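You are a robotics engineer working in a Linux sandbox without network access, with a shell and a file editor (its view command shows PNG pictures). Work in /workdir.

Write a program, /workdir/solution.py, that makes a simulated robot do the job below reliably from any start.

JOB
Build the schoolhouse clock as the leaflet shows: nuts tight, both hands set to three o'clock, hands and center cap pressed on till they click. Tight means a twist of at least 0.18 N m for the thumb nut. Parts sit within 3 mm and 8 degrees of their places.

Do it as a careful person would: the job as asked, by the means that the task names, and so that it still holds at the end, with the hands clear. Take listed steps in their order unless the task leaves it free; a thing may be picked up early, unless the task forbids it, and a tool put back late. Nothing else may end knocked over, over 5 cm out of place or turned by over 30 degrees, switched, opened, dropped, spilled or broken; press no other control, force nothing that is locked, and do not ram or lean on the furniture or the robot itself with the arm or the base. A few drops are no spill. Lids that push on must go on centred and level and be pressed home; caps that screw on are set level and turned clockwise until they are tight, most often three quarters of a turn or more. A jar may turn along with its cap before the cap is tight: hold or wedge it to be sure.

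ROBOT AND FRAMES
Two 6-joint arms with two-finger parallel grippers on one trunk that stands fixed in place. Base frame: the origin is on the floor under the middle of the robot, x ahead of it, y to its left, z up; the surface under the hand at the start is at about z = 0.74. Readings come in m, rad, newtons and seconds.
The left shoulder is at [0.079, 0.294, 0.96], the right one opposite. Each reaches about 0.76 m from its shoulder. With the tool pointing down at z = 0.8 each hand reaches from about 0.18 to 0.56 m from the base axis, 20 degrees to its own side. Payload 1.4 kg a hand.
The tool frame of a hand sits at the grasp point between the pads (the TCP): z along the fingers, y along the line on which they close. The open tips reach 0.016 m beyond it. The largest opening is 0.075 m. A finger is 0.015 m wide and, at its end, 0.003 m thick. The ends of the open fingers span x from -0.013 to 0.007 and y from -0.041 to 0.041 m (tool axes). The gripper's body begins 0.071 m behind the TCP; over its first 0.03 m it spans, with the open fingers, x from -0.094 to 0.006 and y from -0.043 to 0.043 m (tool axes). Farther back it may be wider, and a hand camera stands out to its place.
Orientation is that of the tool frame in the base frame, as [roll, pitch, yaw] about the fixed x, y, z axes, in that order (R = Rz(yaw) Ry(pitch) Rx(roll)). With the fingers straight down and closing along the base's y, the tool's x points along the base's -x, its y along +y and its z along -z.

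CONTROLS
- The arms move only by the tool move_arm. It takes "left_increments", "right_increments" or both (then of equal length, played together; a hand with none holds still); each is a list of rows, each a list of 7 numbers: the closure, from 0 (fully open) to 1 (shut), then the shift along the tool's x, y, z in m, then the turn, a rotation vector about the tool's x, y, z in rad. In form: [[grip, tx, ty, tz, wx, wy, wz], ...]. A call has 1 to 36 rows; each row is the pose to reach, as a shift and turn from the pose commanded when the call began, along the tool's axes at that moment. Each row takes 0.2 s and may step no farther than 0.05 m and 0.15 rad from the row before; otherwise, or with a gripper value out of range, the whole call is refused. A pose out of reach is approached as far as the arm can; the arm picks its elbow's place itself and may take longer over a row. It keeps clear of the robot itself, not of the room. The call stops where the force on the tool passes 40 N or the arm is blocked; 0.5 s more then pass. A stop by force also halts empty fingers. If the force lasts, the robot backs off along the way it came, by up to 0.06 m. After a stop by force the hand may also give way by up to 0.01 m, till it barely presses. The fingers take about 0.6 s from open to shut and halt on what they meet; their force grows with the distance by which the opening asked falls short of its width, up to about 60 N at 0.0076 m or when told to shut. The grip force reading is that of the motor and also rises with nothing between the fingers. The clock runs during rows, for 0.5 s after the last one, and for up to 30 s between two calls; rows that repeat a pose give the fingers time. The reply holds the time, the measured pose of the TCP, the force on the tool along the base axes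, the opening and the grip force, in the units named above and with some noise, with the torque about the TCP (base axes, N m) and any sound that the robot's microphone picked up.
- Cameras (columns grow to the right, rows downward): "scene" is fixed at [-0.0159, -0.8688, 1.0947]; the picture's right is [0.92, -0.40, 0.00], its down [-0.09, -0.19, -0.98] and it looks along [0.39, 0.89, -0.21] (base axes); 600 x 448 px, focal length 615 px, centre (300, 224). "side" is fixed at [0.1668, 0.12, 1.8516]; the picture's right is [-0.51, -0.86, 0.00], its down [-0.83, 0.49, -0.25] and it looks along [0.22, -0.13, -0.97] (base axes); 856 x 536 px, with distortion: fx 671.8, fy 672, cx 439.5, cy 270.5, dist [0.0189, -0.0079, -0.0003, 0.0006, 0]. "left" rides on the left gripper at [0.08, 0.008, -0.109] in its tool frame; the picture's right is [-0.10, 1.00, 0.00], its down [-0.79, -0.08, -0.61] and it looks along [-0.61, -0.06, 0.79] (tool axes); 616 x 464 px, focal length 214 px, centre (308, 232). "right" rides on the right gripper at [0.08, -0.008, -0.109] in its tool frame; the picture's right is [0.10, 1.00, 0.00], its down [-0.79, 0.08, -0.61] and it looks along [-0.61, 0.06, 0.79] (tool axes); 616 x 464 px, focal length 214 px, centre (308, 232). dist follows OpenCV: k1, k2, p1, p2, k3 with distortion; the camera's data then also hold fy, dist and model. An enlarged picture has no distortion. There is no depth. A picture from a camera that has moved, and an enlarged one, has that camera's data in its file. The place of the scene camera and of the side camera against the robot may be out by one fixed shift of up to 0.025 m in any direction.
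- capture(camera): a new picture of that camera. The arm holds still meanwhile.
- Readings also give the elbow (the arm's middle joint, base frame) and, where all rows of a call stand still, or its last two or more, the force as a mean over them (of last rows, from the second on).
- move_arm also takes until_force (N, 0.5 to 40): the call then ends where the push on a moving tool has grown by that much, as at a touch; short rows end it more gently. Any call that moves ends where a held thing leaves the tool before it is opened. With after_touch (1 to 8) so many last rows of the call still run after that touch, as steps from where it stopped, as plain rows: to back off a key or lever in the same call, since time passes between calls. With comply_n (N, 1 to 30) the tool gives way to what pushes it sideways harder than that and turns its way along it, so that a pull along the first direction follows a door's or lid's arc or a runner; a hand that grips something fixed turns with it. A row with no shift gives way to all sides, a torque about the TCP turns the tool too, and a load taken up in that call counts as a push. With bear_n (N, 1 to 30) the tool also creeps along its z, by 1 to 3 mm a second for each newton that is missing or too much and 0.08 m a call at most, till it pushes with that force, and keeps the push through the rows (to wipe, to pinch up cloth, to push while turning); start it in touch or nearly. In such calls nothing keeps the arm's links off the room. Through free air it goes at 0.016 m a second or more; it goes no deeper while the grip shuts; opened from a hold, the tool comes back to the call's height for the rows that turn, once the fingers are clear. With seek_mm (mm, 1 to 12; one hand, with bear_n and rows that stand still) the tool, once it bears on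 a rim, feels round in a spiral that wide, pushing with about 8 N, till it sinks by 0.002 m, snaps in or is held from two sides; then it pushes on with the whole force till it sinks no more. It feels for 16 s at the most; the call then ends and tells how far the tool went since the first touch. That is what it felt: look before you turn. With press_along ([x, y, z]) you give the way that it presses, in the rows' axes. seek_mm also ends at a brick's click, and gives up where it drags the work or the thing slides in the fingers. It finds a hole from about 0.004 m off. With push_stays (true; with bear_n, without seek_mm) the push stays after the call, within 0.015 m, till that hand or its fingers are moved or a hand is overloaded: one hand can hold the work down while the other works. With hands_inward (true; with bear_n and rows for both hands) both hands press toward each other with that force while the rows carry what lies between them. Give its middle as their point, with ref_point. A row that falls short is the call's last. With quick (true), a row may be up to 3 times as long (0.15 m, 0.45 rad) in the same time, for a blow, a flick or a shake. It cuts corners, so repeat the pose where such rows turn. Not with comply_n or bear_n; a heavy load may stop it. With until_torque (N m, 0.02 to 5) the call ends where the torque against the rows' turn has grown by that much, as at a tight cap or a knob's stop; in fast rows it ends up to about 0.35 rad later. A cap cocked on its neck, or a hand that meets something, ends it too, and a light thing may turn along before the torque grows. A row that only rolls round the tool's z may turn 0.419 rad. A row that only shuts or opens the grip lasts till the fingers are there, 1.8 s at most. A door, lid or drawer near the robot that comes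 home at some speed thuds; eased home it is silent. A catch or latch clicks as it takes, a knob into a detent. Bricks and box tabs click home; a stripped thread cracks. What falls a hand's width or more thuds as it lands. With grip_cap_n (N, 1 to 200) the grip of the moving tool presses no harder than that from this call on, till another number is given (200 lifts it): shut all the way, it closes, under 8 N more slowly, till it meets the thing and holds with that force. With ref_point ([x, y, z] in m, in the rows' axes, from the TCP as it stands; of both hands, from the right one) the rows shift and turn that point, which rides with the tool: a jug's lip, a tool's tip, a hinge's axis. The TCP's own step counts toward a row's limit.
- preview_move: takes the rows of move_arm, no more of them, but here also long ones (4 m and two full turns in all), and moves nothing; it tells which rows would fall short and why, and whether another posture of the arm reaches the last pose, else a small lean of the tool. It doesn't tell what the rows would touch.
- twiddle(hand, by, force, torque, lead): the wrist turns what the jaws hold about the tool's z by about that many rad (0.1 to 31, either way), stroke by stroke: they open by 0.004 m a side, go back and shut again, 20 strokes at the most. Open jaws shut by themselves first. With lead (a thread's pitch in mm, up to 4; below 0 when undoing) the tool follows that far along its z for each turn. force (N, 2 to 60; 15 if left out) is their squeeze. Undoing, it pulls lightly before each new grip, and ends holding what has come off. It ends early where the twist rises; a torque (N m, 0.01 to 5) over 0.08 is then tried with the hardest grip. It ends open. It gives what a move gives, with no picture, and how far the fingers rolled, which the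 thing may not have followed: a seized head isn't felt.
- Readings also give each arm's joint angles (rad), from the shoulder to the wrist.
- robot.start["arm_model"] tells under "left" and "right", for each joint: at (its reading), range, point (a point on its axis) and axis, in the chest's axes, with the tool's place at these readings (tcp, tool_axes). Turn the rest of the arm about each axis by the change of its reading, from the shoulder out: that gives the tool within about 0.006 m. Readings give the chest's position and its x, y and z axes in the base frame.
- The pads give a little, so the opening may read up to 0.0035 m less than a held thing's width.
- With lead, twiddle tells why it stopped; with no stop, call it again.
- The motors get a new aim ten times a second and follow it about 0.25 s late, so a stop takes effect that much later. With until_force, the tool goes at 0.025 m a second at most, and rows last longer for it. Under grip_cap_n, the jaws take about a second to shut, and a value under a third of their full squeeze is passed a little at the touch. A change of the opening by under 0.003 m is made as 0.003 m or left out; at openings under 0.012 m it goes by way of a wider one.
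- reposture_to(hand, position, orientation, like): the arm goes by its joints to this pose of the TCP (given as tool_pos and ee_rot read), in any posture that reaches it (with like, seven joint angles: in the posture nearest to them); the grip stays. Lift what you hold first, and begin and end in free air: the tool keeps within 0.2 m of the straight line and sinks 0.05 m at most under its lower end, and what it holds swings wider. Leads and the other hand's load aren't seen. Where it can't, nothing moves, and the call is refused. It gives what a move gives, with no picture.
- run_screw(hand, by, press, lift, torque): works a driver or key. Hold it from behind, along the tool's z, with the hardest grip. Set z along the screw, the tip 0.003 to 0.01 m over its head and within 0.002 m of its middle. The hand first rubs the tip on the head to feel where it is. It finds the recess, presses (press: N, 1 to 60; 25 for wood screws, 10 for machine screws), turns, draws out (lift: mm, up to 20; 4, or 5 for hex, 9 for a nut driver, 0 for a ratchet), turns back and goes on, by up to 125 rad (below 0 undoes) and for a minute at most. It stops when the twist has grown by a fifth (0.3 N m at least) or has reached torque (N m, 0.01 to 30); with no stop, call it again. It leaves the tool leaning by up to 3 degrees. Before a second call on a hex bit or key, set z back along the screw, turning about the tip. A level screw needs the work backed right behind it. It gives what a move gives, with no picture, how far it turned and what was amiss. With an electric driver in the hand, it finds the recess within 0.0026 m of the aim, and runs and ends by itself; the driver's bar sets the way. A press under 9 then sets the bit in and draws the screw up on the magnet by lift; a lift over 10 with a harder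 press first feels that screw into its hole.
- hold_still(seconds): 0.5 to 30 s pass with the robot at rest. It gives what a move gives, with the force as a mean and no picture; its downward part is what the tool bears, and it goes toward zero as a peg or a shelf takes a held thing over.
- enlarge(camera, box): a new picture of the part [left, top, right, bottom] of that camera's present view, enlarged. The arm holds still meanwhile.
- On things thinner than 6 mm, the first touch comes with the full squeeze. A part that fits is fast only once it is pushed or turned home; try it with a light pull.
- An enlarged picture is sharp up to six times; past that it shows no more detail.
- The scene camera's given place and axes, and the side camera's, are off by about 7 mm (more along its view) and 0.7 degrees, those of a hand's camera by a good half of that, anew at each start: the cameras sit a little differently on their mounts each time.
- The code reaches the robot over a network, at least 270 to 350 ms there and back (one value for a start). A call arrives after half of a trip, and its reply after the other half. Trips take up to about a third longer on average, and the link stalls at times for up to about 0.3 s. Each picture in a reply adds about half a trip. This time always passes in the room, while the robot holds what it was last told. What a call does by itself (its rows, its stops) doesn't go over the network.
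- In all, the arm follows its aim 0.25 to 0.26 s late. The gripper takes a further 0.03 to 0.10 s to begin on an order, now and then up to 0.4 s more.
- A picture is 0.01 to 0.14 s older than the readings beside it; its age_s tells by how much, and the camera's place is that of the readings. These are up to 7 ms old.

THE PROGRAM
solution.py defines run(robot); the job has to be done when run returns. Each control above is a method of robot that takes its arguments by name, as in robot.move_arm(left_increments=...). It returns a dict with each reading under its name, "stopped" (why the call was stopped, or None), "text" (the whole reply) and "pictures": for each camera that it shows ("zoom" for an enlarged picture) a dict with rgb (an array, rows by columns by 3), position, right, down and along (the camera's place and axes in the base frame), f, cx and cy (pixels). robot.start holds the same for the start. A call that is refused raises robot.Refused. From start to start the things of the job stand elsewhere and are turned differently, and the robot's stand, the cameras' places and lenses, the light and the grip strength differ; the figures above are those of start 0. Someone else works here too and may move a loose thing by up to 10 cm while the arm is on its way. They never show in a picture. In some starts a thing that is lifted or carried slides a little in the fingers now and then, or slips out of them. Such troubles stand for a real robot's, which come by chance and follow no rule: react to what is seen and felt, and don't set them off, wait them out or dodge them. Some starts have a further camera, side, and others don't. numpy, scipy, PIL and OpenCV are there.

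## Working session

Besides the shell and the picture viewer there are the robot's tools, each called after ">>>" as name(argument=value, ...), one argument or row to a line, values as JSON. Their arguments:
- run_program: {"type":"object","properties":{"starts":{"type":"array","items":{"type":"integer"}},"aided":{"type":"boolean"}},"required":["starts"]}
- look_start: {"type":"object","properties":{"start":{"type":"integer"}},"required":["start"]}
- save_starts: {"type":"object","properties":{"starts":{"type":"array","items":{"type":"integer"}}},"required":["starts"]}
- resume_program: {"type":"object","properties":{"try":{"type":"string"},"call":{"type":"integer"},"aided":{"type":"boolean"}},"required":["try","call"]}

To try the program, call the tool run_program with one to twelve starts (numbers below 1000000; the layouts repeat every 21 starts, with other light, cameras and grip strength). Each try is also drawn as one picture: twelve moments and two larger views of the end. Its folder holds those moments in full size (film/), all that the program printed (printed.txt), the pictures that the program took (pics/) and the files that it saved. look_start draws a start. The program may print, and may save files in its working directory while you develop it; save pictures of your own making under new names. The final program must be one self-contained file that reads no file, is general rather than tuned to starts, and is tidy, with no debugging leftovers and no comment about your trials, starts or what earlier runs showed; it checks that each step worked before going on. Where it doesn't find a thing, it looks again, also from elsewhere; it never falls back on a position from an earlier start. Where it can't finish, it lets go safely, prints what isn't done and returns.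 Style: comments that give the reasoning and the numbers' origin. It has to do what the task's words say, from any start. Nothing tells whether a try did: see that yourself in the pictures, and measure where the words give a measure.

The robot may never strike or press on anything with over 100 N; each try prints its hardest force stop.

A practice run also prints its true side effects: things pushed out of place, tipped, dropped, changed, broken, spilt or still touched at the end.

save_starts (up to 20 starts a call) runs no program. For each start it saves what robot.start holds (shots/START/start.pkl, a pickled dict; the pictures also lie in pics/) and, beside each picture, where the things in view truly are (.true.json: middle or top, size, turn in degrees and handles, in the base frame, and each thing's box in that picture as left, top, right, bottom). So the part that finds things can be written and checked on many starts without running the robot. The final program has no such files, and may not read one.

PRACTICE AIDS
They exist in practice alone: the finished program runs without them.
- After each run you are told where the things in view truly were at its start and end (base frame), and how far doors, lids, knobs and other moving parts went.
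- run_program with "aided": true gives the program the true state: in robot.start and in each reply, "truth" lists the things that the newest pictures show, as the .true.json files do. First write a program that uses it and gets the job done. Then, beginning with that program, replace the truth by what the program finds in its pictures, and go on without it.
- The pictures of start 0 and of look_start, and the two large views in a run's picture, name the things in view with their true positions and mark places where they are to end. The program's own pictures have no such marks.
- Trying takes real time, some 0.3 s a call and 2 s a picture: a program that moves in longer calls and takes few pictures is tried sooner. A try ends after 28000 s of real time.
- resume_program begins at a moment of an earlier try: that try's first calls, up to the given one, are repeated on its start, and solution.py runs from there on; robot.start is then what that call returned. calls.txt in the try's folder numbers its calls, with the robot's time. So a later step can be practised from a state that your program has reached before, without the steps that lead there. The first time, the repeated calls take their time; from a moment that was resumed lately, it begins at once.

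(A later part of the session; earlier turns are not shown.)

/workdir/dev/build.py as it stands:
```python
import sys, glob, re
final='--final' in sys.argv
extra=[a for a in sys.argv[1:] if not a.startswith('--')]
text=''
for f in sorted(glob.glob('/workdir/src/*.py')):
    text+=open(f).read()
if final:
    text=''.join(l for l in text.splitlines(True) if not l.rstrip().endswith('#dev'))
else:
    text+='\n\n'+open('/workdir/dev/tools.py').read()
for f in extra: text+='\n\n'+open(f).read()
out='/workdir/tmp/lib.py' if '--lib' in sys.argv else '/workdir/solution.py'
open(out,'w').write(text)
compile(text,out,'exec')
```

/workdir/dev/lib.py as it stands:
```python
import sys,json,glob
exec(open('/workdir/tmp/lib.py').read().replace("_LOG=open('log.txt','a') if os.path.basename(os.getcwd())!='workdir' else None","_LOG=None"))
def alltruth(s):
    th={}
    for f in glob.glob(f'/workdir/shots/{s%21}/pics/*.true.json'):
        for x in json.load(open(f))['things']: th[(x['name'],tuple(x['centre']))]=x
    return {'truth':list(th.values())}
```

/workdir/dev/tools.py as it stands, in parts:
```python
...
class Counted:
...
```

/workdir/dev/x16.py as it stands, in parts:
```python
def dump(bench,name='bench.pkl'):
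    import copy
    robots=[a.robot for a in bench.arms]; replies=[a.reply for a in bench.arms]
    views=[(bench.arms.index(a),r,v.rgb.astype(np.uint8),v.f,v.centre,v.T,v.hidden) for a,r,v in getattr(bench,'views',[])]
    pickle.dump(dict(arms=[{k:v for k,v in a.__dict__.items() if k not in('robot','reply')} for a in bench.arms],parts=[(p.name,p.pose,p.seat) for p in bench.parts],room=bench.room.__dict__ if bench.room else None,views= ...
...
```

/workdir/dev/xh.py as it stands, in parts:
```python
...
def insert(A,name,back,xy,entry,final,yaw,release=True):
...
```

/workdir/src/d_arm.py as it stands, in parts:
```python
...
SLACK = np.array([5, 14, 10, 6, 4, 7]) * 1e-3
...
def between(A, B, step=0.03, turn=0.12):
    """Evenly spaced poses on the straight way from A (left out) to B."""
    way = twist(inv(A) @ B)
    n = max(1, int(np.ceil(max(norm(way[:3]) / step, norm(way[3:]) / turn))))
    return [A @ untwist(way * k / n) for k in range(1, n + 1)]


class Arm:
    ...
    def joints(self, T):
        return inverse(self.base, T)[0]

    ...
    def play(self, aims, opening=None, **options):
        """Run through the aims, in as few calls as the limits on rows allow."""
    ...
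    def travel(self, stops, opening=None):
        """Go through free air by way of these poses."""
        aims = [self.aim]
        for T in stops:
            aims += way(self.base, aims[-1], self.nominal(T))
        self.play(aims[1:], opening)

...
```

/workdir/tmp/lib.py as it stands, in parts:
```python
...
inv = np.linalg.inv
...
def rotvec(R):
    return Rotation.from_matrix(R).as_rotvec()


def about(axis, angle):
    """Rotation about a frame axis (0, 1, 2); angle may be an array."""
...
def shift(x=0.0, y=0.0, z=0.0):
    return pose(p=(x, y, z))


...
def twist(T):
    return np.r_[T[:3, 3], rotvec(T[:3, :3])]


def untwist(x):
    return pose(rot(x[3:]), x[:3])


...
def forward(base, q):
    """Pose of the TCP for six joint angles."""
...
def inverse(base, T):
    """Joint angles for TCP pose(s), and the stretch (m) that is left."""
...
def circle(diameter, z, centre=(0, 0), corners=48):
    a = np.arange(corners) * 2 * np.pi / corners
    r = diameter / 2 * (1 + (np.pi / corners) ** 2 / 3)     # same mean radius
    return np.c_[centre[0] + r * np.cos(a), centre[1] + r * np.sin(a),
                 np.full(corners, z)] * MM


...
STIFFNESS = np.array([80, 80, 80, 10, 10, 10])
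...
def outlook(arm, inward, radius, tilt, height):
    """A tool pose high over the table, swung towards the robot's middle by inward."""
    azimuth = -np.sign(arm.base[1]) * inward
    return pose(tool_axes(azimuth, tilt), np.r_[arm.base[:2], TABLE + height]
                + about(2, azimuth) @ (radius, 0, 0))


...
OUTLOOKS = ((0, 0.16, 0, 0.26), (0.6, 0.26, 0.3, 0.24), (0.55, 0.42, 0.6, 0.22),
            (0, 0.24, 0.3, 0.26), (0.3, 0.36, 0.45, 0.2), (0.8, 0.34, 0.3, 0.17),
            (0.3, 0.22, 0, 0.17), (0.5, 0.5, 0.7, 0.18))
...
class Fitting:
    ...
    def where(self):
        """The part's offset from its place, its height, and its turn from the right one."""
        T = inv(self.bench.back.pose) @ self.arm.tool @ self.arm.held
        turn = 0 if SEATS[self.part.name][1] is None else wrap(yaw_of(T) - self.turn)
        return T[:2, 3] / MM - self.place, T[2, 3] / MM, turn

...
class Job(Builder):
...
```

View /workdir/tmp/m.png

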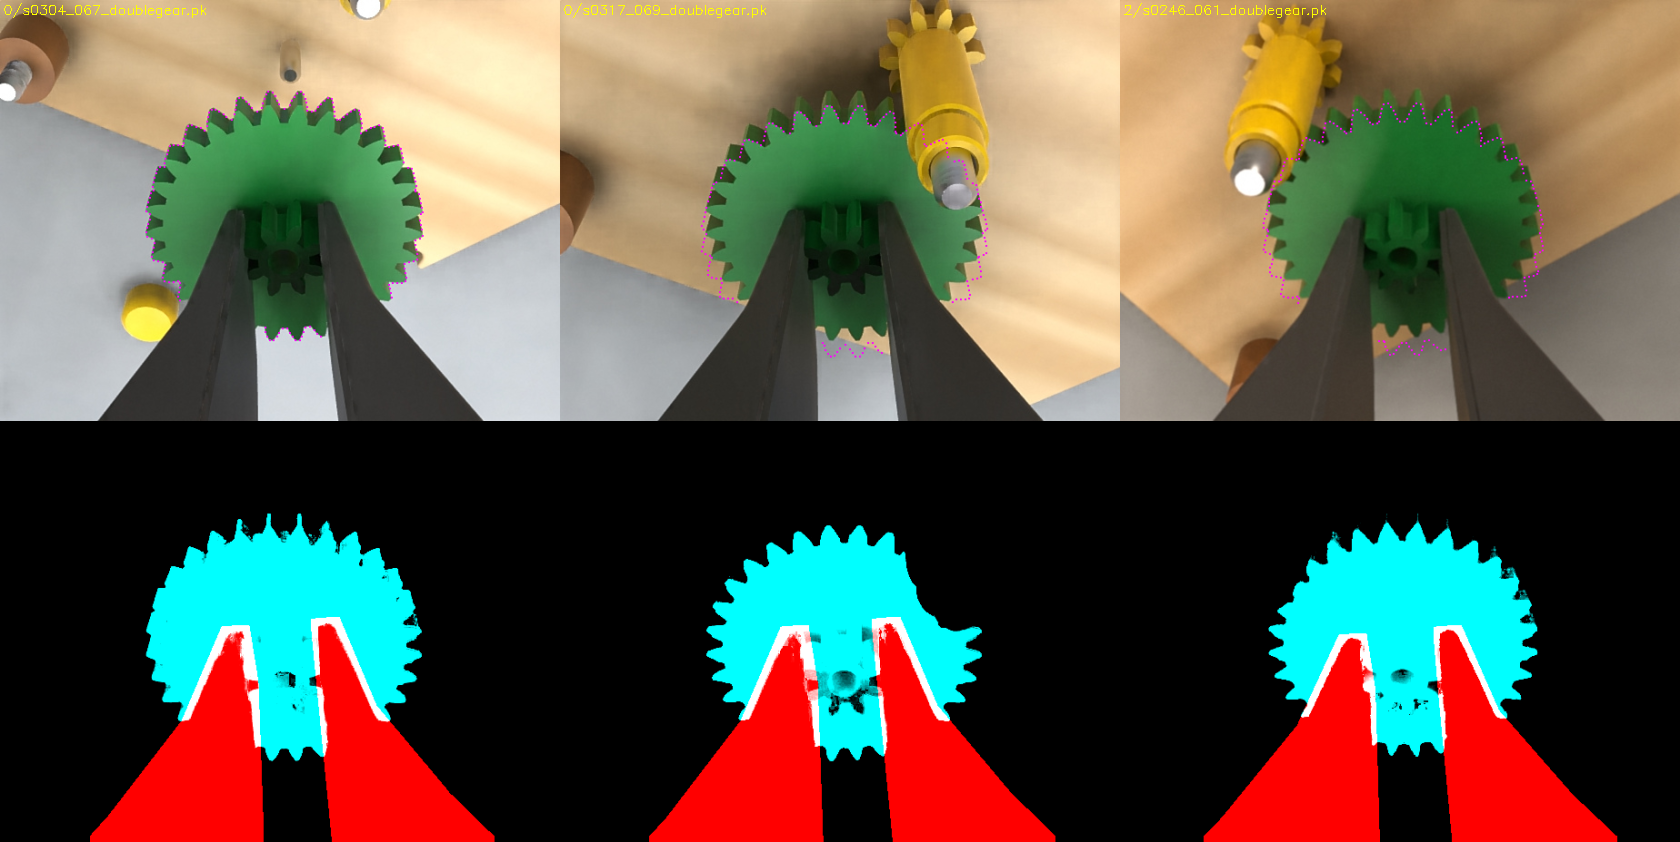

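```bash
cd /workdir; cat > dev/fr.py <<'E'
import pickle,sys,numpy as np
np.set_printoptions(precision=1,suppress=True,linewidth=200,sign=' ')
def load(f):
    R=[]; fh=open(f,'rb')
    while True:
        try: R.append(pickle.load(fh))
        except EOFError: return R
if __name__=='__main__':
    R=load(sys.argv[1]); t0,t1=float(sys.argv[2]),float(sys.argv[3]); prev={}
    for t,side,who,c,r,*_ in R:
        if side in prev and t0<=t<=t1:
            pc,pr=prev[side]
            mv=(r-pr)*1e3
            # extreme of the command in the direction of the move
            ext=np.where(mv>0,c.max(0),c.min(0))
            f=lambda x:' '.join('%5.0f'%v for v in x)
            print('%5.0f %s %-8s n%2d mv %s | lag %s | ext %s'%(t,side[0],who[0][:8],len(c),f(mv),f((c[-1]-r)*1e3),f((ext-r)*1e3) if who[0]=='follow' else ''))
        prev[side]=(c[-1],r)
E
python3 dev/fr.py runs/027_start0/cmd.pk 225 320
```

```text
  226 l follow   n 7 mv     0   -76   -89   157    -1     7 | lag     2    -6    -1     4    -1    -5 | ext     2   -20   -11    10    -1     2
  231 l travel   n14 mv   671 -1004   629   381    -1  -451 | lag    10     2    -8     5    -6    -9 | ext 
  236 r travel   n22 mv   505  1234  -999  -241     5 -1816 | lag     6    10    -6     1    -4    -7 | ext 
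  240 r settle   n14 mv     9    17    22   -29    -4   -12 | lag     2    -2     2    -7    -0    -0 | ext 
  243 r follow   n 8 mv     1    47    66  -122    -0     4 | lag    -0     1    -0    -4     0    -2 | ext    -0    16     9    -9     0     3
  245 r set_fing n 1 mv    -0     1    -2     1     1     0 | lag     0     1     1    -5    -1    -2 | ext 
  246 r follow   n 4 mv     0   -18   -36    58     3     2 | lag     2   -13     6    -2    -3    -2 | ext     7   -28    -3     4     0     5
  255 r travel   n36 mv   361   -82  -210   300    -1  2420 | lag     7   -21    35   -24    -2     9 | ext 
  257 r travel   n 6 mv    18    -7   147  -146    -0   106 | lag     5   -10    12    -6    -2     8 | ext 
  261 r settle   n14 mv     4   -11    13    -6     5    16 | lag     3    -4     8    -9    -3    -3 | ext 
  263 r follow   n 4 mv     3     0    25   -33    -2    -2 | lag     1    -0     8    -4    -2    -3 | ext     6    12    17   -10    -6   -10
  266 r follow   n 8 mv     1     9    52   -48    -1    -4 | lag     0     1    -4     1     3    -1 | ext     1    15     6    -5    -7    -8
  268 r follow   n 4 mv    -0    -7    65   -66    -2    -2 | lag     2     5   -11     4    -1    -1 | ext     2   -18    -2    -2    -5    -8
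  270 r follow   n 4 mv     0    25    -1   -22     1    -0 | lag     2     0     3    -8    -2    -1 | ext     6    15   -11   -14    -2    -5
  271 r follow   n 4 mv     1    16    19   -36    -0    -1 | lag     2     0    -0    -4    -2    -0 | ext     3    14     9   -10    -2    -2
  273 r follow   n 4 mv    -1     7    -4    -2    -1     1 | lag     2    -2     7   -11    -1    -1 | ext     0     9     7   -17    -1     1
  274 r follow   n 3 mv     2     6     9   -15     3    -2 | lag     1     8     8   -12     2     0 | ext     4    22    18   -18     6    -4
  275 r follow   n 2 mv     1     1    -2     2    -3     1 | lag     1    -2     5    -9    -0    -3 | ext     5    -2    -4    -3    -4    -3
  277 r set_fing n 1 mv    -1    -2     7    -6     1    -1 | lag     1     0    -2    -3    -1    -1 | ext 
  279 r follow   n 8 mv     0   -75  -132   202    -2     0 | lag     3    -1     3    -2    -1    -3 | ext     7   -15    -6     4    -5    -2
  285 r travel   n20 mv  -901 -1167   970   204    -1  -702 | lag    -1    -6     6     4     2    -9 | ext 
  288 l travel   n11 mv  -173   858  -196  -673    -6    14 | lag    -6    12   -15     5     2     2 | ext 
  293 l settle   n14 mv   -12    31    -5   -27     4     5 | lag     2     4    -2    -0    -2     1 | ext 
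  295 l follow   n 6 mv     5    57    23   -68    -1    -5 | lag     1     8    -4    -4     3     0 | ext     6    22     6   -10     3    -7
  296 l set_fing n 1 mv     1     0     1    -2    -0    -1 | lag    -0     8    -5    -3     3     1 | ext 
  298 l follow   n 4 mv    -0   -40   -19    66    -2    -2 | lag     2    -6    -3     3    -0     3 | ext     2   -20   -12     9    -4    -0
  304 l travel   n25 mv  -618   221  -644   400     3  -212 | lag     1    19    -7     8     1    -5 | ext 
  310 l settle   n14 mv     6    12    19    -6    -7   -15 | lag    -1    -2   -10     1     1     2 | ext 
  311 l follow   n 4 mv    -2     6    22   -51     3     3 | lag    -4     5    -9     4     2     2 | ext    -9    19     1    -2     6     9
  313 l follow   n 4 mv    -5     6    24   -29     2     5 | lag     0     5    -7     1     0    -2 | ext    -5    19     2    -5     0     4
  314 l follow   n 4 mv     3     9    18   -31     1    -2 | lag    -1     6    -8     5    -1    -1 | ext     4    20     2    -1    -1    -7
  316 l follow   n 4 mv    -0     7    15   -24    -0     0 | lag    -1     5    -9     9    -0    -1 | ext    -3    19     1     4    -0     2
  318 l follow   n 4 mv     2    -6    42   -19    -0    -7 | lag     2    -3   -20    12    -0     1 | ext     7   -21   -11     6    -0    -6
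```

```bash
cd /workdir; cat > tmp/a.py <<'E'
exec(open('/workdir/dev/lib.py').read())
import sys; sys.path.insert(0,'dev'); from fr import load
np.set_printoptions(precision=2,suppress=True,linewidth=190)
for run in ('027_start0','027_start12'):
  R=load('runs/%s/cmd.pk'%run)
  for side in ('left','right'):
    base=np.array([0.06,0.3 if side=='left' else -0.3,0.96]); L=[];Tq=[];J7=[];Q=[]
    for t,s,who,c,r,j,F,M in R:
        if s!=side: continue
        T=forward(base,r); J=[]
        for d in np.eye(6)*1e-6:
            T2=forward(base,r+d); J.append(np.r_[(T2-T)[:3,3],rotvec(T2[:3,:3]@T[:3,:3].T)]/1e-6)
        Tq.append(-np.array(J)@np.r_[F,M]/STIFFNESS*1e3); L.append((c[-1]-r)*1e3); J7.append(j); Q.append(r)
    L,Tq=np.array(L),np.array(Tq)
    print(run,side,len(L),'std lag',L.std(0),'std tq',Tq.std(0))
    print('   corr',np.array([np.corrcoef(L[:,k],Tq[:,k])[0,1] for k in range(6)]),'slope',np.array([np.polyfit(L[:,k],Tq[:,k],1)[0] for k in range(6)]))
    print('   lag corr 1-2,1-3,2-3',np.corrcoef(L.T)[[1,1,2],[2,3,3]], 'tq corr',np.corrcoef(Tq.T)[[1,1,2],[2,3,3]], 'diff corr',np.corrcoef((L-Tq).T)[[1,1,2],[2,3,3]], 'diff std',(L-Tq).std(0))
    if J7[0] is not None:
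        D=(np.abs(np.array(J7)[:,[0,1,3,4]])-np.abs(np.array(Q)[:,:4]))*1e3; print('   ik vs joints',D.mean(0),D.std(0))
E
python3 tmp/a.py; grep -m3 -n "" runs/027_start0/play.txt | cut -c1-900
```

```text
027_start0 left 69 std lag [ 3.41  7.68  6.7   6.9   2.27  2.84] std tq [  2.63   5.15   8.43  45.38   9.98   4.67]
   corr [ 0.    0.23  0.44  0.13  0.2   0.06] slope [ 0.    0.16  0.55  0.85  0.87  0.1 ]
   lag corr 1-2,1-3,2-3 [-0.28 -0.15 -0.62] tq corr [ 0.8   0.61  0.95] diff corr [ 0.28  0.72  0.61] diff std [  4.3    8.18   8.17  45.02   9.78   5.32]
   ik vs joints [ 0.03  0.03 -0.06  0.17] [ 0.73  0.93  1.42  1.23]
027_start0 right 30 std lag [ 3.12  7.49  7.82  7.2   2.89  4.52] std tq [  3.3    6.48  11.44  68.47   8.66   9.78]
   corr [ 0.23  0.08  0.08  0.35  0.12  0.08] slope [ 0.24  0.07  0.12  3.36  0.35  0.18]
   lag corr 1-2,1-3,2-3 [-0.62 -0.04 -0.54] tq corr [ 0.92  0.86  0.98] diff corr [ 0.34  0.74  0.78] diff std [  3.99   9.53  13.33  66.27   8.8   10.43]
   ik vs joints [-0.02  0.01  0.18 -0.26] [ 0.59  1.02  1.86  1.45]
027_start12 left 64 std lag [ 2.42  6.57  5.58  6.31  2.12  3.4 ] std tq [  2.65   4.94   8.84  50.68   9.31   5.65]
   corr [ 0.11  0.07  0.23  0.16 -0.22  0.22] slope [ 0.12  0.05  0.36  1.26 -0.98  0.36]
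   lag corr 1-2,1-3,2-3 [-0.1  -0.25 -0.62] tq corr [ 0.87  0.76  0.97] diff corr [ 0.5   0.68  0.79] diff std [  3.37   7.93   9.31  50.08  10.     5.93]
   ik vs joints [ 0.06 -0.17  0.19  0.09] [ 0.71  0.97  1.39  0.97]
027_start12 right 11 std lag [ 5.58  8.92  6.02  7.56  2.59  4.5 ] std tq [  4.76   5.59  12.05  73.7   17.03   7.72]
   corr [ 0.62 -0.36  0.57  0.41 -0.69  0.32] slope [ 0.53 -0.23  1.14  4.05 -4.55  0.54]
   lag corr 1-2,1-3,2-3 [-0.41 -0.57 -0.04] tq corr [ 0.89  0.83  0.98] diff corr [ 0.69  0.83  0.86] diff std [  4.56  12.13   9.95  70.89  18.92   7.6 ]
   ik vs joints [ 0.25 -0.11  1.04 -0.65] [ 0.9   0.98  0.78  0.75]
1:   2.3 play left n=8 {} | time_s: 2.3 ; left_tool_pos: [0.2238, 0.3011, 0.9992] ; left_ee_rot: [-3.14, -0.01, -3.138] ; left_ft_force: [2.0, -0.5, 1.1] ; left_wrist_torque: [0.02, -0.01, 0.06] ; left_gripper_width: 0.0749 ; left_grip_force: 0.0 ; left_joint angles: [-0.007, -0.234, 0.0, 1.957, 1.429, 1.569, -0.005] ; left_elbow: [0.0188, 0.3, 1.217] ; right_tool_pos: [0.2817, -0.4344, 1.0049] ; right_ee_rot: [-3.126, 0.0, 3.138] ; right_ft_force: [0.3, -0.3, -0.4] ; right_wrist_torque: [0.03, -0.02, -0.01] ; right_gripper_width: 0.0749 ; right_grip_force: 0.1 ; right_joint angles: [-0.461, 0.096, 0.0, 1.627, 1.414, 1.585, -0.457] ; right_elbow: [0.1001, -0.32, 1.2229] ; left joints allow a turn about the tool's z of: [2.269, -2.269] ; chest position: [-0.0, 0.0, 0.96] ; chest axes: [[1.0, 0.0, 0.0], [0.0, 1.0, 0.0], [0.0, 0.0, 1.0]]
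2:   4.7 play right n=8 {} | time_s: 4.7 ; left_tool_pos: [0.2237, 0.3011, 0.9992] ; left_ee_rot: [-3.14, -0.01, -3.138] ; left_ft_force: [0.8, -0.9, 0.9] ; left_wrist_torque: [-0.02, -0.03, 0.0] ; left_gripper_width: 0.0749 ; left_grip_force: 0.0 ; left_joint angles: [-0.007, -0.234, 0.0, 1.957, 1.429, 1.569, -0.003] ; left_elbow: [0.0188, 0.3, 1.217] ; right_tool_pos: [0.2246, -0.3009, 1.0] ; right_ee_rot: [-3.138, -0.007, -3.138] ; right_ft_force: [2.6, -0.4, 1.7] ; right_wrist_torque: [-0.01, 0.01, 0.01] ; right_gripper_width: 0.0749 ; right_grip_force: 0.0 ; right_joint angles: [-0.002, -0.234, 0.0, 1.953, 1.429, 1.574, -0.005] ; right_elbow: [0.0191, -0.3, 1.2169] ; right joints allow a turn about the tool's z of: [2.269, -2.269] ; chest position: [-0.0, 0.0, 0.96] ; chest axes: [[1.0, 0.0, 0.0], [0.0, 1.0, 0.0], [0.0, 0.0, 1.0]]
3:   7.1 play left n=8 {} | time_s: 7.1 ; left_tool_pos: [0.2748, 0.1511, 0.9786] ; left_ee_rot: [-3.14, 0.293, 2.545] ; left_ft_force: [-1.4, 1.1, -0.5] ; left_wrist_torque: [-0.08, 0.05, -0.01] ; left_gripper_width: 0.0749 ; left_grip_force: 0.2 ; left_joint angles: [0.606, -0.147, 0.0, 1.957, 1.038, 1.571, 0.007] ; left_elbow: [0.0451, 0.311, 1.2208] ; right_tool_pos: [0.2241, -0.3008, 0.9997] ; right_ee_rot: [-3.138, -0.009, -3.138] ; right_ft_force: [0.5, 0.1, 0.6] ; right_wrist_torque: [0.01, 0.0, 0.02] ; right_gripper_width: 0.0749 ; right_grip_force: 0.0 ; right_joint angles: [0.0, -0.234, 0.0, 1.953, 1.429, 1.574, -0.005] ; right_elbow: [0.0191, -0.3, 1.2169] ; left joints allow a turn about the tool's z of: [2.094, -2.094] ; chest position: [-0.0, 0.0, 0.96] ; chest axes: [[1.0, 0.0, 0.0], [0.0, 1.0, 0.0], [0.0, 0.0, 1.0]]
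```

```bash
cd /workdir; cat dev/x13.py | head -30; cat > dev/x17.py <<'E'
def run(robot):
    robot=Counted(robot); job=Job(robot); rng=np.random.default_rng(1); out=[]
    for arm,rad,tilt in ((job.arms[0],0.33,0),(job.arms[1],0.43,0),(job.arms[0],0.55,0.5)):
        arm.flaws[:]=0
        T0=outlook(arm,0.3,rad,tilt,0.11); arm.travel([T0]); 
        def note(tag,T): out.append((arm.side,rad,tag,T,arm.reading,arm.aim))
        for rep in range(2):
            T=shift(*rng.normal(size=3)*0.008)@T0
            arm.play(between(arm.aim,T,0.005)); note('s0',T)
            for k in range(6): arm.play([T]*3); note('s%d'%(k+1),T)
        for tag in ('plain','still','lead','half','slowlead'):
            for k in range(16):
                T=shift(*rng.normal(size=3)*(0.002,0.002,0.005))@T0
                P=[arm.aim@untwist(twist(inv(arm.aim)@T)*t) for t in ((.15,.5,.85,1) if tag!='slowlead' else (.05,.15,.3,.5,.7,.85,.95,1,1))]
                if tag=='plain': arm.play(P)
                elif tag=='still': arm.play(P+[T]*6)
                else:
                    q=arm.joints(np.array(P)); d=q[-1]-arm.joints(arm.reading)
                    lead=SLACK*np.tanh(d/(0.15*SLACK))*(0.5 if tag=='half' else 1)
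                    arm.play([forward(arm.base,a) for a in np.vstack([q+lead,q[-1:]])])
                note(tag,T)
        arm.travel([outlook(arm,*OUTLOOKS[0])])
        pickle.dump(out,open('exp.pkl','wb'))
E
python3 dev/build.py dev/x17.py
```

```text
def run(robot):
    out={}
    for side,s in (('right',-1),('left',1)):
        A=Arm(robot,side); A.flaws*=0
        r,az,roll=(.44,.3,-.45*s)
        G0=pose(tool_axes(-s*az+roll),A.base*(1,1,0)+(r*np.cos(az),-s*r*np.sin(az),.87))
        A.travel(G0); q0=A.joints(G0)
        for j in range(5):
            A.settle(G0,tries=1); A.play([G0]); rows=[]
            big={0:12,1:36,2:28,3:18,4:14}[j]; st={0:1,1:3,2:2,3:1.5,4:1}[j]
            for d in np.r_[np.arange(0,big,st),np.arange(big,-big,-st)]:
                A.play([forward(A.base,q0+np.eye(6)[j]*d*1e-3)]); rows.append(np.r_[d,(A.joints(A.reading)-q0)*1e3])
            out[side,j]=np.array(rows)
        A.travel(pose(DOWN,(.25,s*.3,.98)))
    pickle.dump(out,open('ramps.pkl','wb'))
```

>>> run_program(
  starts=[3,4],
)

```text
start 3: the program ran to its end; ended at 603 s after 288 calls; force stops 0; side effects: none; picture: runs/028_start3/film.png
truly, at the start (base frame, m): clock back middle [0.445, 0.134, 0.77], turned 0.0 degrees; minute gear middle [0.61, 0.045, 0.763], turned -128.0 degrees; double gear middle [0.557, -0.025, 0.747], turned 71.0 degrees; hour gear middle [0.537, -0.128, 0.755], turned -82.0 degrees; clock dial middle [0.591, 0.338, 0.746], turned -98.0 degrees; thumb nut middle [0.579, 0.106, 0.745], turned -43.0 degrees; thumb nut middle [0.453, -0.031, 0.745], turned -159.0 degrees; thumb nut middle [0.432, -0.105, 0.745], turned 120.0 degrees; short hour hand middle [0.665, -0.118, 0.744], turned -131.0 degrees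; long minute hand middle [0.376, 0.344, 0.744], turned -29.0 degrees; center cap middle [0.582, 0.21, 0.745], turned 62.0 degrees; top bar middle [0.4, -0.5, 0.748], turned -90.0 degrees; red bead middle [0.415, -0.348, 0.748], turned -90.0 degrees; yellow bead middle [0.415, -0.282, 0.748], turned -90.0 degrees; middle beam middle [0.465, -0.5, 0.746], turned -90.0 degrees; green bead middle [0.481, -0.348, 0.748], turned -90.0 degrees
truly, at the end (base frame, m): clock back middle [0.445, 0.134, 0.77], turned 0.0 degrees; minute gear middle [0.61, 0.045, 0.763], turned -128.0 degrees; double gear middle [0.557, -0.025, 0.747], turned 71.0 degrees; hour gear middle [0.537, -0.128, 0.755], turned -82.0 degrees; clock dial middle [0.591, 0.338, 0.746], turned -98.0 degrees; thumb nut middle [0.579, 0.106, 0.745], turned -43.0 degrees; thumb nut middle [0.453, -0.031, 0.745], turned -159.0 degrees; thumb nut middle [0.432, -0.105, 0.745], turned 120.0 degrees; short hour hand middle [0.665, -0.118, 0.744], turned -131.0 degrees; long minute hand middle [0.376, 0.344, 0.744], turned -29.0 degrees; center cap middle [0.582, 0.21, 0.745], turned 62.0 degrees; yellow bead middle [0.415, -0.282, 0.748], turned -90.0 degrees; red bead middle [0.415, -0.348, 0.748], turned -90.0 degrees; blue bead middle [0.415, -0.216, 0.748], turned -90.0 degrees; blue bead middle [0.481, -0.282, 0.748], turned -90.0 degrees; green bead middle [0.481, -0.348, 0.748], turned -90.0 degrees

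start 4: the program ran to its end; ended at 595 s after 288 calls; force stops 0; side effects: none; picture: runs/028_start4/film.png
truly, at the start (base frame, m): clock back middle [0.424, 0.138, 0.77], turned 92.0 degrees; minute gear middle [0.523, 0.009, 0.763], turned -160.0 degrees; double gear middle [0.522, -0.063, 0.747], turned 160.0 degrees; hour gear middle [0.632, 0.161, 0.755], turned -81.0 degrees; clock dial middle [0.558, 0.333, 0.746], turned -88.0 degrees; thumb nut middle [0.378, -0.099, 0.745], turned 9.0 degrees; thumb nut middle [0.331, -0.001, 0.745], turned 10.0 degrees; thumb nut middle [0.386, 0.008, 0.745], turned 97.0 degrees; short hour hand middle [0.331, -0.184, 0.744], turned 157.0 degrees; long minute hand middle [0.388, 0.383, 0.744], turned -37.0 degrees; center cap middle [0.598, 0.076, 0.745], turned -136.0 degrees; blue bead middle [0.415, -0.216, 0.748], turned -90.0 degrees; yellow bead middle [0.481, -0.216, 0.748], turned -90.0 degrees; yellow bead middle [0.415, -0.282, 0.748], turned -90.0 degrees; blue bead middle [0.481, -0.282, 0.748], turned -90.0 degrees; red bead middle [0.547, -0.216, 0.748], turned -90.0 degrees
truly, at the end (base frame, m): clock back middle [0.424, 0.138, 0.77], turned 92.0 degrees; minute gear middle [0.523, 0.009, 0.763], turned -160.0 degrees; double gear middle [0.522, -0.063, 0.747], turned 160.0 degrees; hour gear middle [0.632, 0.161, 0.755], turned -81.0 degrees; clock dial middle [0.558, 0.333, 0.746], turned -88.0 degrees; thumb nut middle [0.378, -0.099, 0.745], turned 9.0 degrees; thumb nut middle [0.331, -0.001, 0.745], turned 10.0 degrees; thumb nut middle [0.386, 0.008, 0.745], turned 97.0 degrees; short hour hand middle [0.331, -0.184, 0.744], turned 157.0 degrees; long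 minute hand middle [0.388, 0.383, 0.744], turned -37.0 degrees; center cap middle [0.598, 0.076, 0.745], turned -136.0 degrees; yellow bead middle [0.415, -0.282, 0.748], turned -90.0 degrees; red bead middle [0.415, -0.348, 0.748], turned -90.0 degrees; blue bead middle [0.415, -0.216, 0.748], turned -90.0 degrees; blue bead middle [0.481, -0.282, 0.748], turned -90.0 degrees; green bead middle [0.481, -0.348, 0.748], turned -90.0 degrees
```

```bash
cd /workdir; cat > tmp/a.py <<'E'
exec(open('/workdir/dev/lib.py').read())
np.set_printoptions(precision=1,suppress=True,linewidth=190,sign=' ')
for run in ('028_start3','028_start4'):
    D=pickle.load(open('runs/%s/exp.pkl'%run,'rb'))
    for rad in (.33,.43,.55):
        E=[d for d in D if d[1]==rad]; base=np.array([0.06,0.3 if E[0][0]=='left' else -0.3,0.96]); az=about(2,np.arctan2(*(E[0][3][:2,3]-base[:2])[::-1]))
        err=lambda d:((d[4]-d[3])[:3,3]@az)*1e3
        jl=lambda d:(inverse(base,d[3])[0]-inverse(base,d[4])[0])*1e3
        if run.endswith('3') and rad<.5:
            for d in E[:7]: print('   ',d[2],err(d),jl(d))
        for tag in ('plain','still','lead','half','slowlead'):
            X=np.array([err(d) for d in E if d[2]==tag]); L=np.array([jl(d) for d in E if d[2]==tag])
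            print(run[-1],rad,'%-8s'%tag,'mean',X.mean(0),'std',X.std(0),'joint std',L.std(0))
E
python3 tmp/a.py
```

```text
    s0 [-0.5 -1.6  0.9] [ 5.8  5.8 -4.7  1.9 -3.6 -5.2]
    s1 [-0.4 -1.5  1. ] [ 5.7  5.6 -3.9  1.3 -3.6 -5.1]
    s2 [-0.4 -1.4  1. ] [ 5.5  5.7 -4.1  1.4 -3.6 -4.9]
    s3 [-0.4 -1.4  1. ] [ 5.4  5.4 -3.6  1.2 -3.5 -4.8]
    s4 [-0.4 -1.3  1. ] [ 5.1  5.5 -3.7  1.3 -3.5 -4.5]
    s5 [-0.3 -1.3  1. ] [ 5.1  5.2 -3.2  1.1 -3.5 -4.5]
    s6 [-0.3 -1.2  1. ] [ 4.8  5.3 -3.4  1.2 -3.5 -4.2]
3 0.33 plain    mean [-0.3  0.6  0.1] std [ 1.2  1.1  2. ] joint std [ 3.   7.6  6.9  4.9  0.2  3.5]
3 0.33 still    mean [-0.8  0.5 -0.5] std [ 1.6  0.9  3.1] joint std [ 2.2  7.4  6.6  5.6  0.   3.2]
3 0.33 lead     mean [-0.6  0.5 -0.4] std [ 1.   0.6  0.5] joint std [ 2.1  1.9  3.2  2.9  1.2  2.7]
3 0.33 half     mean [-1.2  0.9 -1.1] std [ 0.7  0.6  1.9] joint std [ 1.7  5.6  2.4  2.9  0.5  2.3]
3 0.33 slowlead mean [-1.   0.5 -0.7] std [ 1.2  0.3  0.7] joint std [ 1.3  2.2  3.1  2.4  1.3  2.1]
    s0 [-1.4 -2.1 -4.4] [  5.5 -17.3  10.3 -10.   -1.9  -2.1]
    s1 [-1.5 -2.1 -4.5] [  5.5 -16.9   9.3  -9.3  -1.9  -2. ]
    s2 [-1.6 -2.  -4.5] [  5.4 -16.5   8.5  -9.   -1.9  -2. ]
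    s3 [-1.6 -1.9 -4.5] [  5.2 -16.6   8.7  -9.1  -1.9  -1.8]
    s4 [-1.7 -1.9 -4.4] [  5.1 -16.1   8.2  -9.   -1.9  -1.7]
    s5 [-1.6 -1.8 -4.4] [  4.9 -16.2   8.4  -9.2  -1.9  -1.5]
    s6 [-1.6 -1.8 -4.4] [  4.9 -16.2   8.4  -9.2  -1.9  -1.5]
3 0.43 plain    mean [-0.1  0.1 -0.1] std [ 1.   1.1  3.1] joint std [ 2.2  7.7  6.5  5.2  0.   2.9]
3 0.43 still    mean [-1.3  0.5 -2.6] std [ 0.9  0.8  2.8] joint std [ 1.6  9.3  8.9  6.1  0.   2.8]
3 0.43 lead     mean [-0.7  0.1 -0.6] std [ 1.3  0.7  2.2] joint std [ 1.5  4.6  5.8  4.2  1.1  2.3]
3 0.43 half     mean [-0.7  0.1 -0.3] std [ 0.9  1.1  2.5] joint std [ 2.3  6.6  3.5  3.8  0.9  3.6]
3 0.43 slowlead mean [-0.3 -0.   0.4] std [ 1.1  0.7  1.7] joint std [ 1.6  3.1  4.6  4.2  1.6  1.6]
3 0.55 plain    mean [-1.3  1.5 -2.2] std [ 1.1  1.5  5.6] joint std [  3.   12.4   9.7   7.8   1.9   2.8]
3 0.55 still    mean [-1.1  0.5  0.7] std [ 1.2  1.   4.8] joint std [ 2.   9.7  7.4  6.   1.5  2.5]
3 0.55 lead     mean [-1.1  0.7 -0.7] std [ 1.   0.6  2.4] joint std [ 1.4  3.8  3.3  3.1  1.9  1.8]
3 0.55 half     mean [-1.3  0.7 -0.3] std [ 0.9  1.1  2.8] joint std [ 2.4  4.9  5.5  4.4  2.4  2.7]
3 0.55 slowlead mean [-1.4  0.8 -0.6] std [ 1.1  1.   2.2] joint std [ 2.2  3.9  4.8  3.6  2.2  2.4]
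4 0.33 plain    mean [-0.6  0.3 -0.2] std [ 1.2  1.3  2.1] joint std [ 3.5  7.6  6.7  4.1  0.8  4.5]
4 0.33 still    mean [-1.4 -0.  -0.8] std [ 1.6  0.8  3.1] joint std [ 2.5  7.8  6.3  5.2  0.9  3.6]
4 0.33 lead     mean [-1.2  0.4 -0.8] std [ 1.4  0.5  0.6] joint std [ 1.7  2.3  3.9  2.9  1.5  1.8]
4 0.33 half     mean [-1.3  1.2 -1.3] std [ 0.9  0.7  1.7] joint std [ 1.9  5.   3.9  2.7  0.6  2.9]
4 0.33 slowlead mean [-1.2  0.4 -0.8] std [ 1.   0.5  0.8] joint std [ 1.4  2.3  3.1  2.7  1.2  1.3]
4 0.43 plain    mean [-0.3 -0.1 -0.2] std [ 1.   0.8  3.2] joint std [ 1.6  9.2  6.5  5.1  0.4  3.3]
4 0.43 still    mean [-1.4  0.4 -2.8] std [ 0.4  1.   3.1] joint std [ 2.2  9.7  6.8  5.   0.5  3.2]
4 0.43 lead     mean [-1.1  0.4 -0.5] std [ 0.9  0.6  1.8] joint std [ 1.4  3.7  4.5  3.7  0.8  2.2]
4 0.43 half     mean [-0.4  0.3 -0.1] std [ 1.   0.9  2.6] joint std [ 1.9  6.4  5.2  3.9  0.5  2.6]
4 0.43 slowlead mean [-0.8  0.1 -0.7] std [ 0.9  0.5  1.4] joint std [ 1.4  1.9  6.   4.1  1.3  1.8]
4 0.55 plain    mean [-1.6  1.6 -1.9] std [ 1.3  1.2  5.3] joint std [  2.4  11.4   7.7   6.5   2.    2.9]
4 0.55 still    mean [-1.2  1.1  0.7] std [ 1.3  0.9  5. ] joint std [  2.   10.3   8.4   5.9   1.6   2.9]
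4 0.55 lead     mean [-1.9  0.7 -1.6] std [ 0.9  0.7  2.5] joint std [ 1.5  4.5  2.9  4.   2.   2.4]
4 0.55 half     mean [-1.5  1.  -0. ] std [ 0.8  1.2  2. ] joint std [ 2.7  4.4  4.4  3.2  2.9  3.8]
4 0.55 slowlead mean [-1.5  0.9 -1.3] std [ 1.2  0.7  2.4] joint std [ 1.5  3.2  5.4  4.2  2.1  2.4]
```

```bash
cd /workdir; cat > tmp/a.py <<'E'
import sys,numpy as np,cv2; sys.path.insert(0,'dev'); from fr import load
im=np.full((3*300,6*300,3),255,np.uint8)
for run,col in (('028_start3',0),('028_start4',1)):
  R=load('runs/%s/cmd.pk'%run); prev={}; blk=-1; k=0
  for t,side,who,c,r,*_ in R:
    if who[0]=='travel':
        if k!=0 or blk<0: blk+=0.5 if blk>=0 else 1
        k=0; prev[side]=r; continue
    k+=1
    if k==1: b=int(blk+0.5) if blk%1 else int(blk); blk=b
    mv=(r-prev[side])*1e3; prev[side]=r
    if k<=14: continue
    kind=(k-15)//16
    ext=(np.where(mv>0,c[-2:].max(0),c[-2:].min(0))-r)*1e3
    for j in range(6):
        x=int(150+np.clip(mv[j]*(3 if j in(1,2,3) else 9),-145,145)); y=int(150-ext[j]*5)
        cv2.circle(im,(j*300+x,min(b,2)*300+y),2,[(0,0,0),(0,0,0),(0,0,255),(0,160,0),(255,0,0)][kind],-1 if col else 1)
for i in range(3):
    cv2.line(im,(0,i*300+150),(1800,i*300+150),(200,200,200),1); cv2.line(im,(0,i*300),(1800,i*300),(0,0,0),1)
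    for d in(-100,-50,50,100): cv2.line(im,(0,i*300+150+d),(1800,i*300+150+d),(235,235,235),1)
for j in range(6): cv2.line(im,(j*300+150,0),(j*300+150,900),(200,200,200),1); cv2.line(im,(j*300,0),(j*300,900),(0,0,0),1)
cv2.imwrite('tmp/m.png',im)
E
python3 tmp/a.py
```

```text
(no output)
```

View /workdir/tmp/m.png

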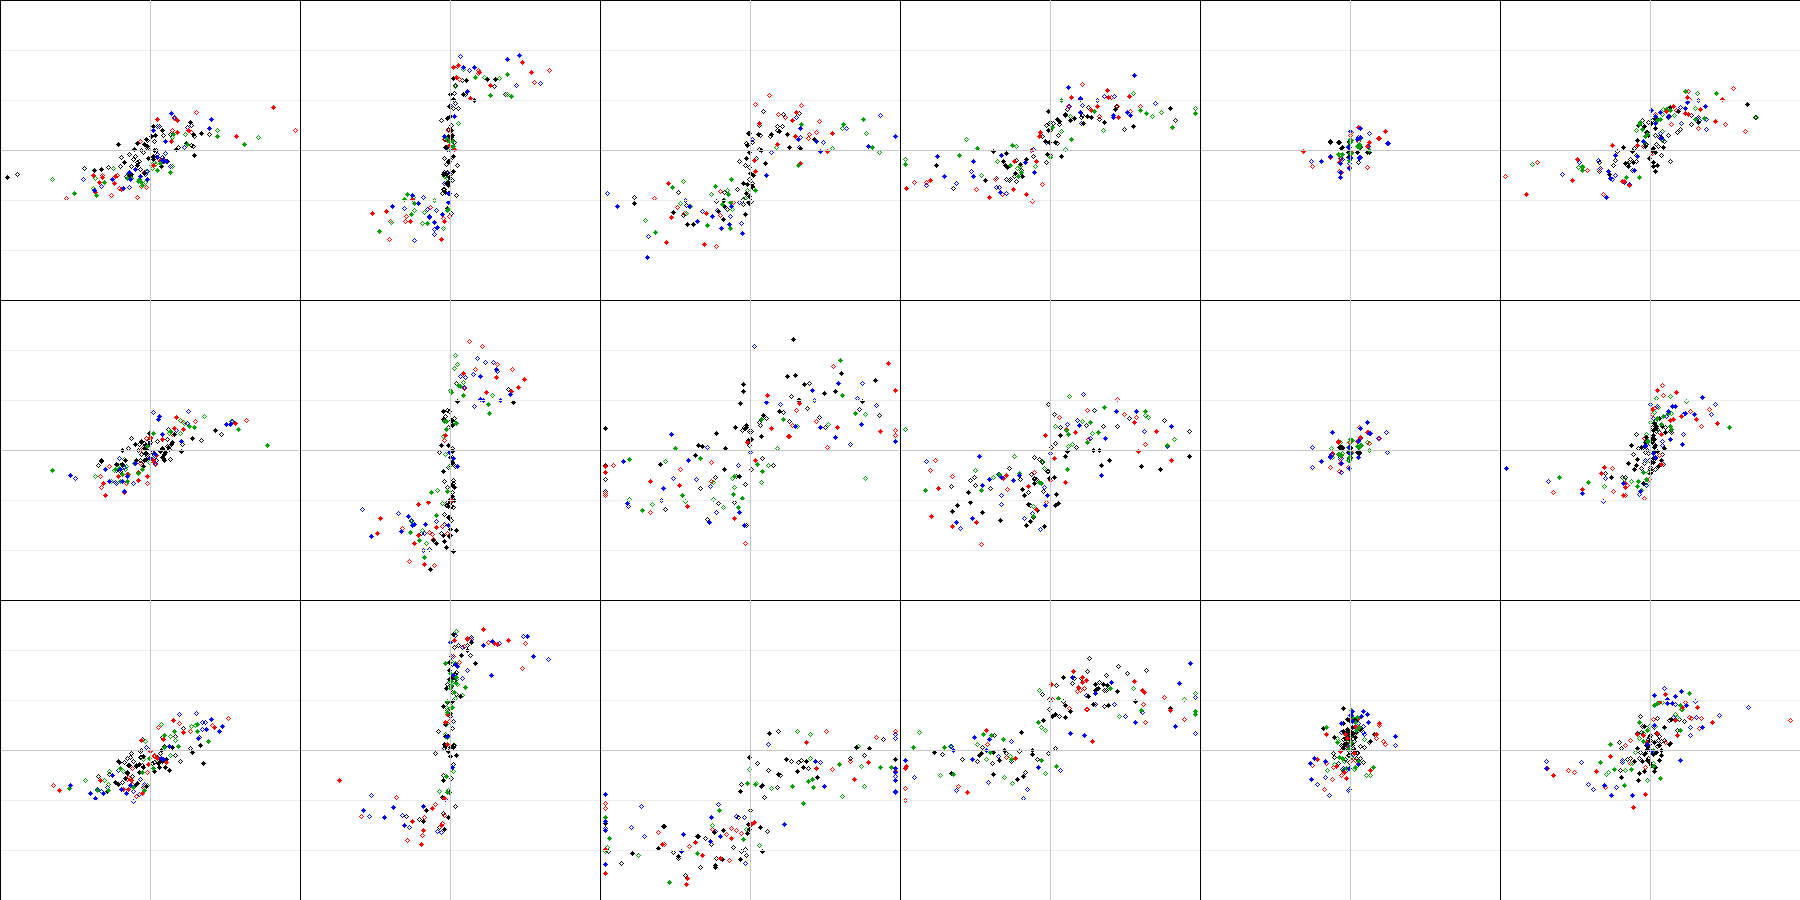

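```bash
cd /workdir; cat > tmp/a.py <<'E'
exec(open('/workdir/dev/lib.py').read())
np.set_printoptions(precision=2,suppress=True,linewidth=190,sign=' ')
A,B=(pickle.load(open('runs/028_start%d/exp.pkl'%s,'rb')) for s in (3,4))
for rad in (.33,.43,.55):
    for tags in (('lead','slowlead'),):
        X=[]
        for D in (A,B):
            E=[d for d in D if d[1]==rad and d[2] in tags]; base=np.array([0.06,0.3 if E[0][0]=='left' else -0.3,0.96]); az=about(2,np.arctan2(*(E[0][3][:2,3]-base[:2])[::-1]))
            X.append(np.array([np.r_[((d[4]-d[3])[:3,3]@az)*1e3,(inverse(base,d[3])[0]-inverse(base,d[4])[0])*1e3] for d in E]))
        print(rad,'corr between starts',np.array([np.corrcoef(X[0][:,k],X[1][:,k])[0,1] for k in range(9)]))
        Y=np.vstack([x-x.mean(0) for x in X])
        print('    autocorr',np.array([np.corrcoef(Y[1:,k],Y[:-1,k])[0,1] for k in range(9)]),'yaw-roll',np.corrcoef(Y[:,3],Y[:,8])[0,1],'elb-pitch',np.corrcoef(Y[:,5],Y[:,6])[0,1],'sh-elb',np.corrcoef(Y[:,4],Y[:,5])[0,1])
E
python3 tmp/a.py
```

```text
0.33 corr between starts [ 0.41  0.16 -0.1   0.24  0.04  0.16  0.3   0.36 -0.05]
    autocorr [-0.47 -0.06 -0.16 -0.08 -0.15 -0.34 -0.15 -0.25 -0.25] yaw-roll -0.3029959702278468 elb-pitch -0.17771487169887978 sh-elb -0.46376253763239034
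0.43 corr between starts [ 0.6   0.32  0.43  0.21  0.3   0.05 -0.1  -0.18  0.24]
    autocorr [-0.22  0.1  -0.22  0.05 -0.11 -0.1  -0.06 -0.14 -0.12] yaw-roll -0.4949659732708845 elb-pitch -0.7201759352437664 sh-elb -0.049830724637573466
0.55 corr between starts [ 0.6   0.61  0.74  0.66  0.62  0.33  0.25  0.54  0.13]
    autocorr [-0.37 -0.06 -0.31 -0.11 -0.14 -0.35 -0.32 -0.07 -0.35] yaw-roll -0.2840975803668892 elb-pitch -0.5874442826207708 sh-elb 0.01504470516507661
```

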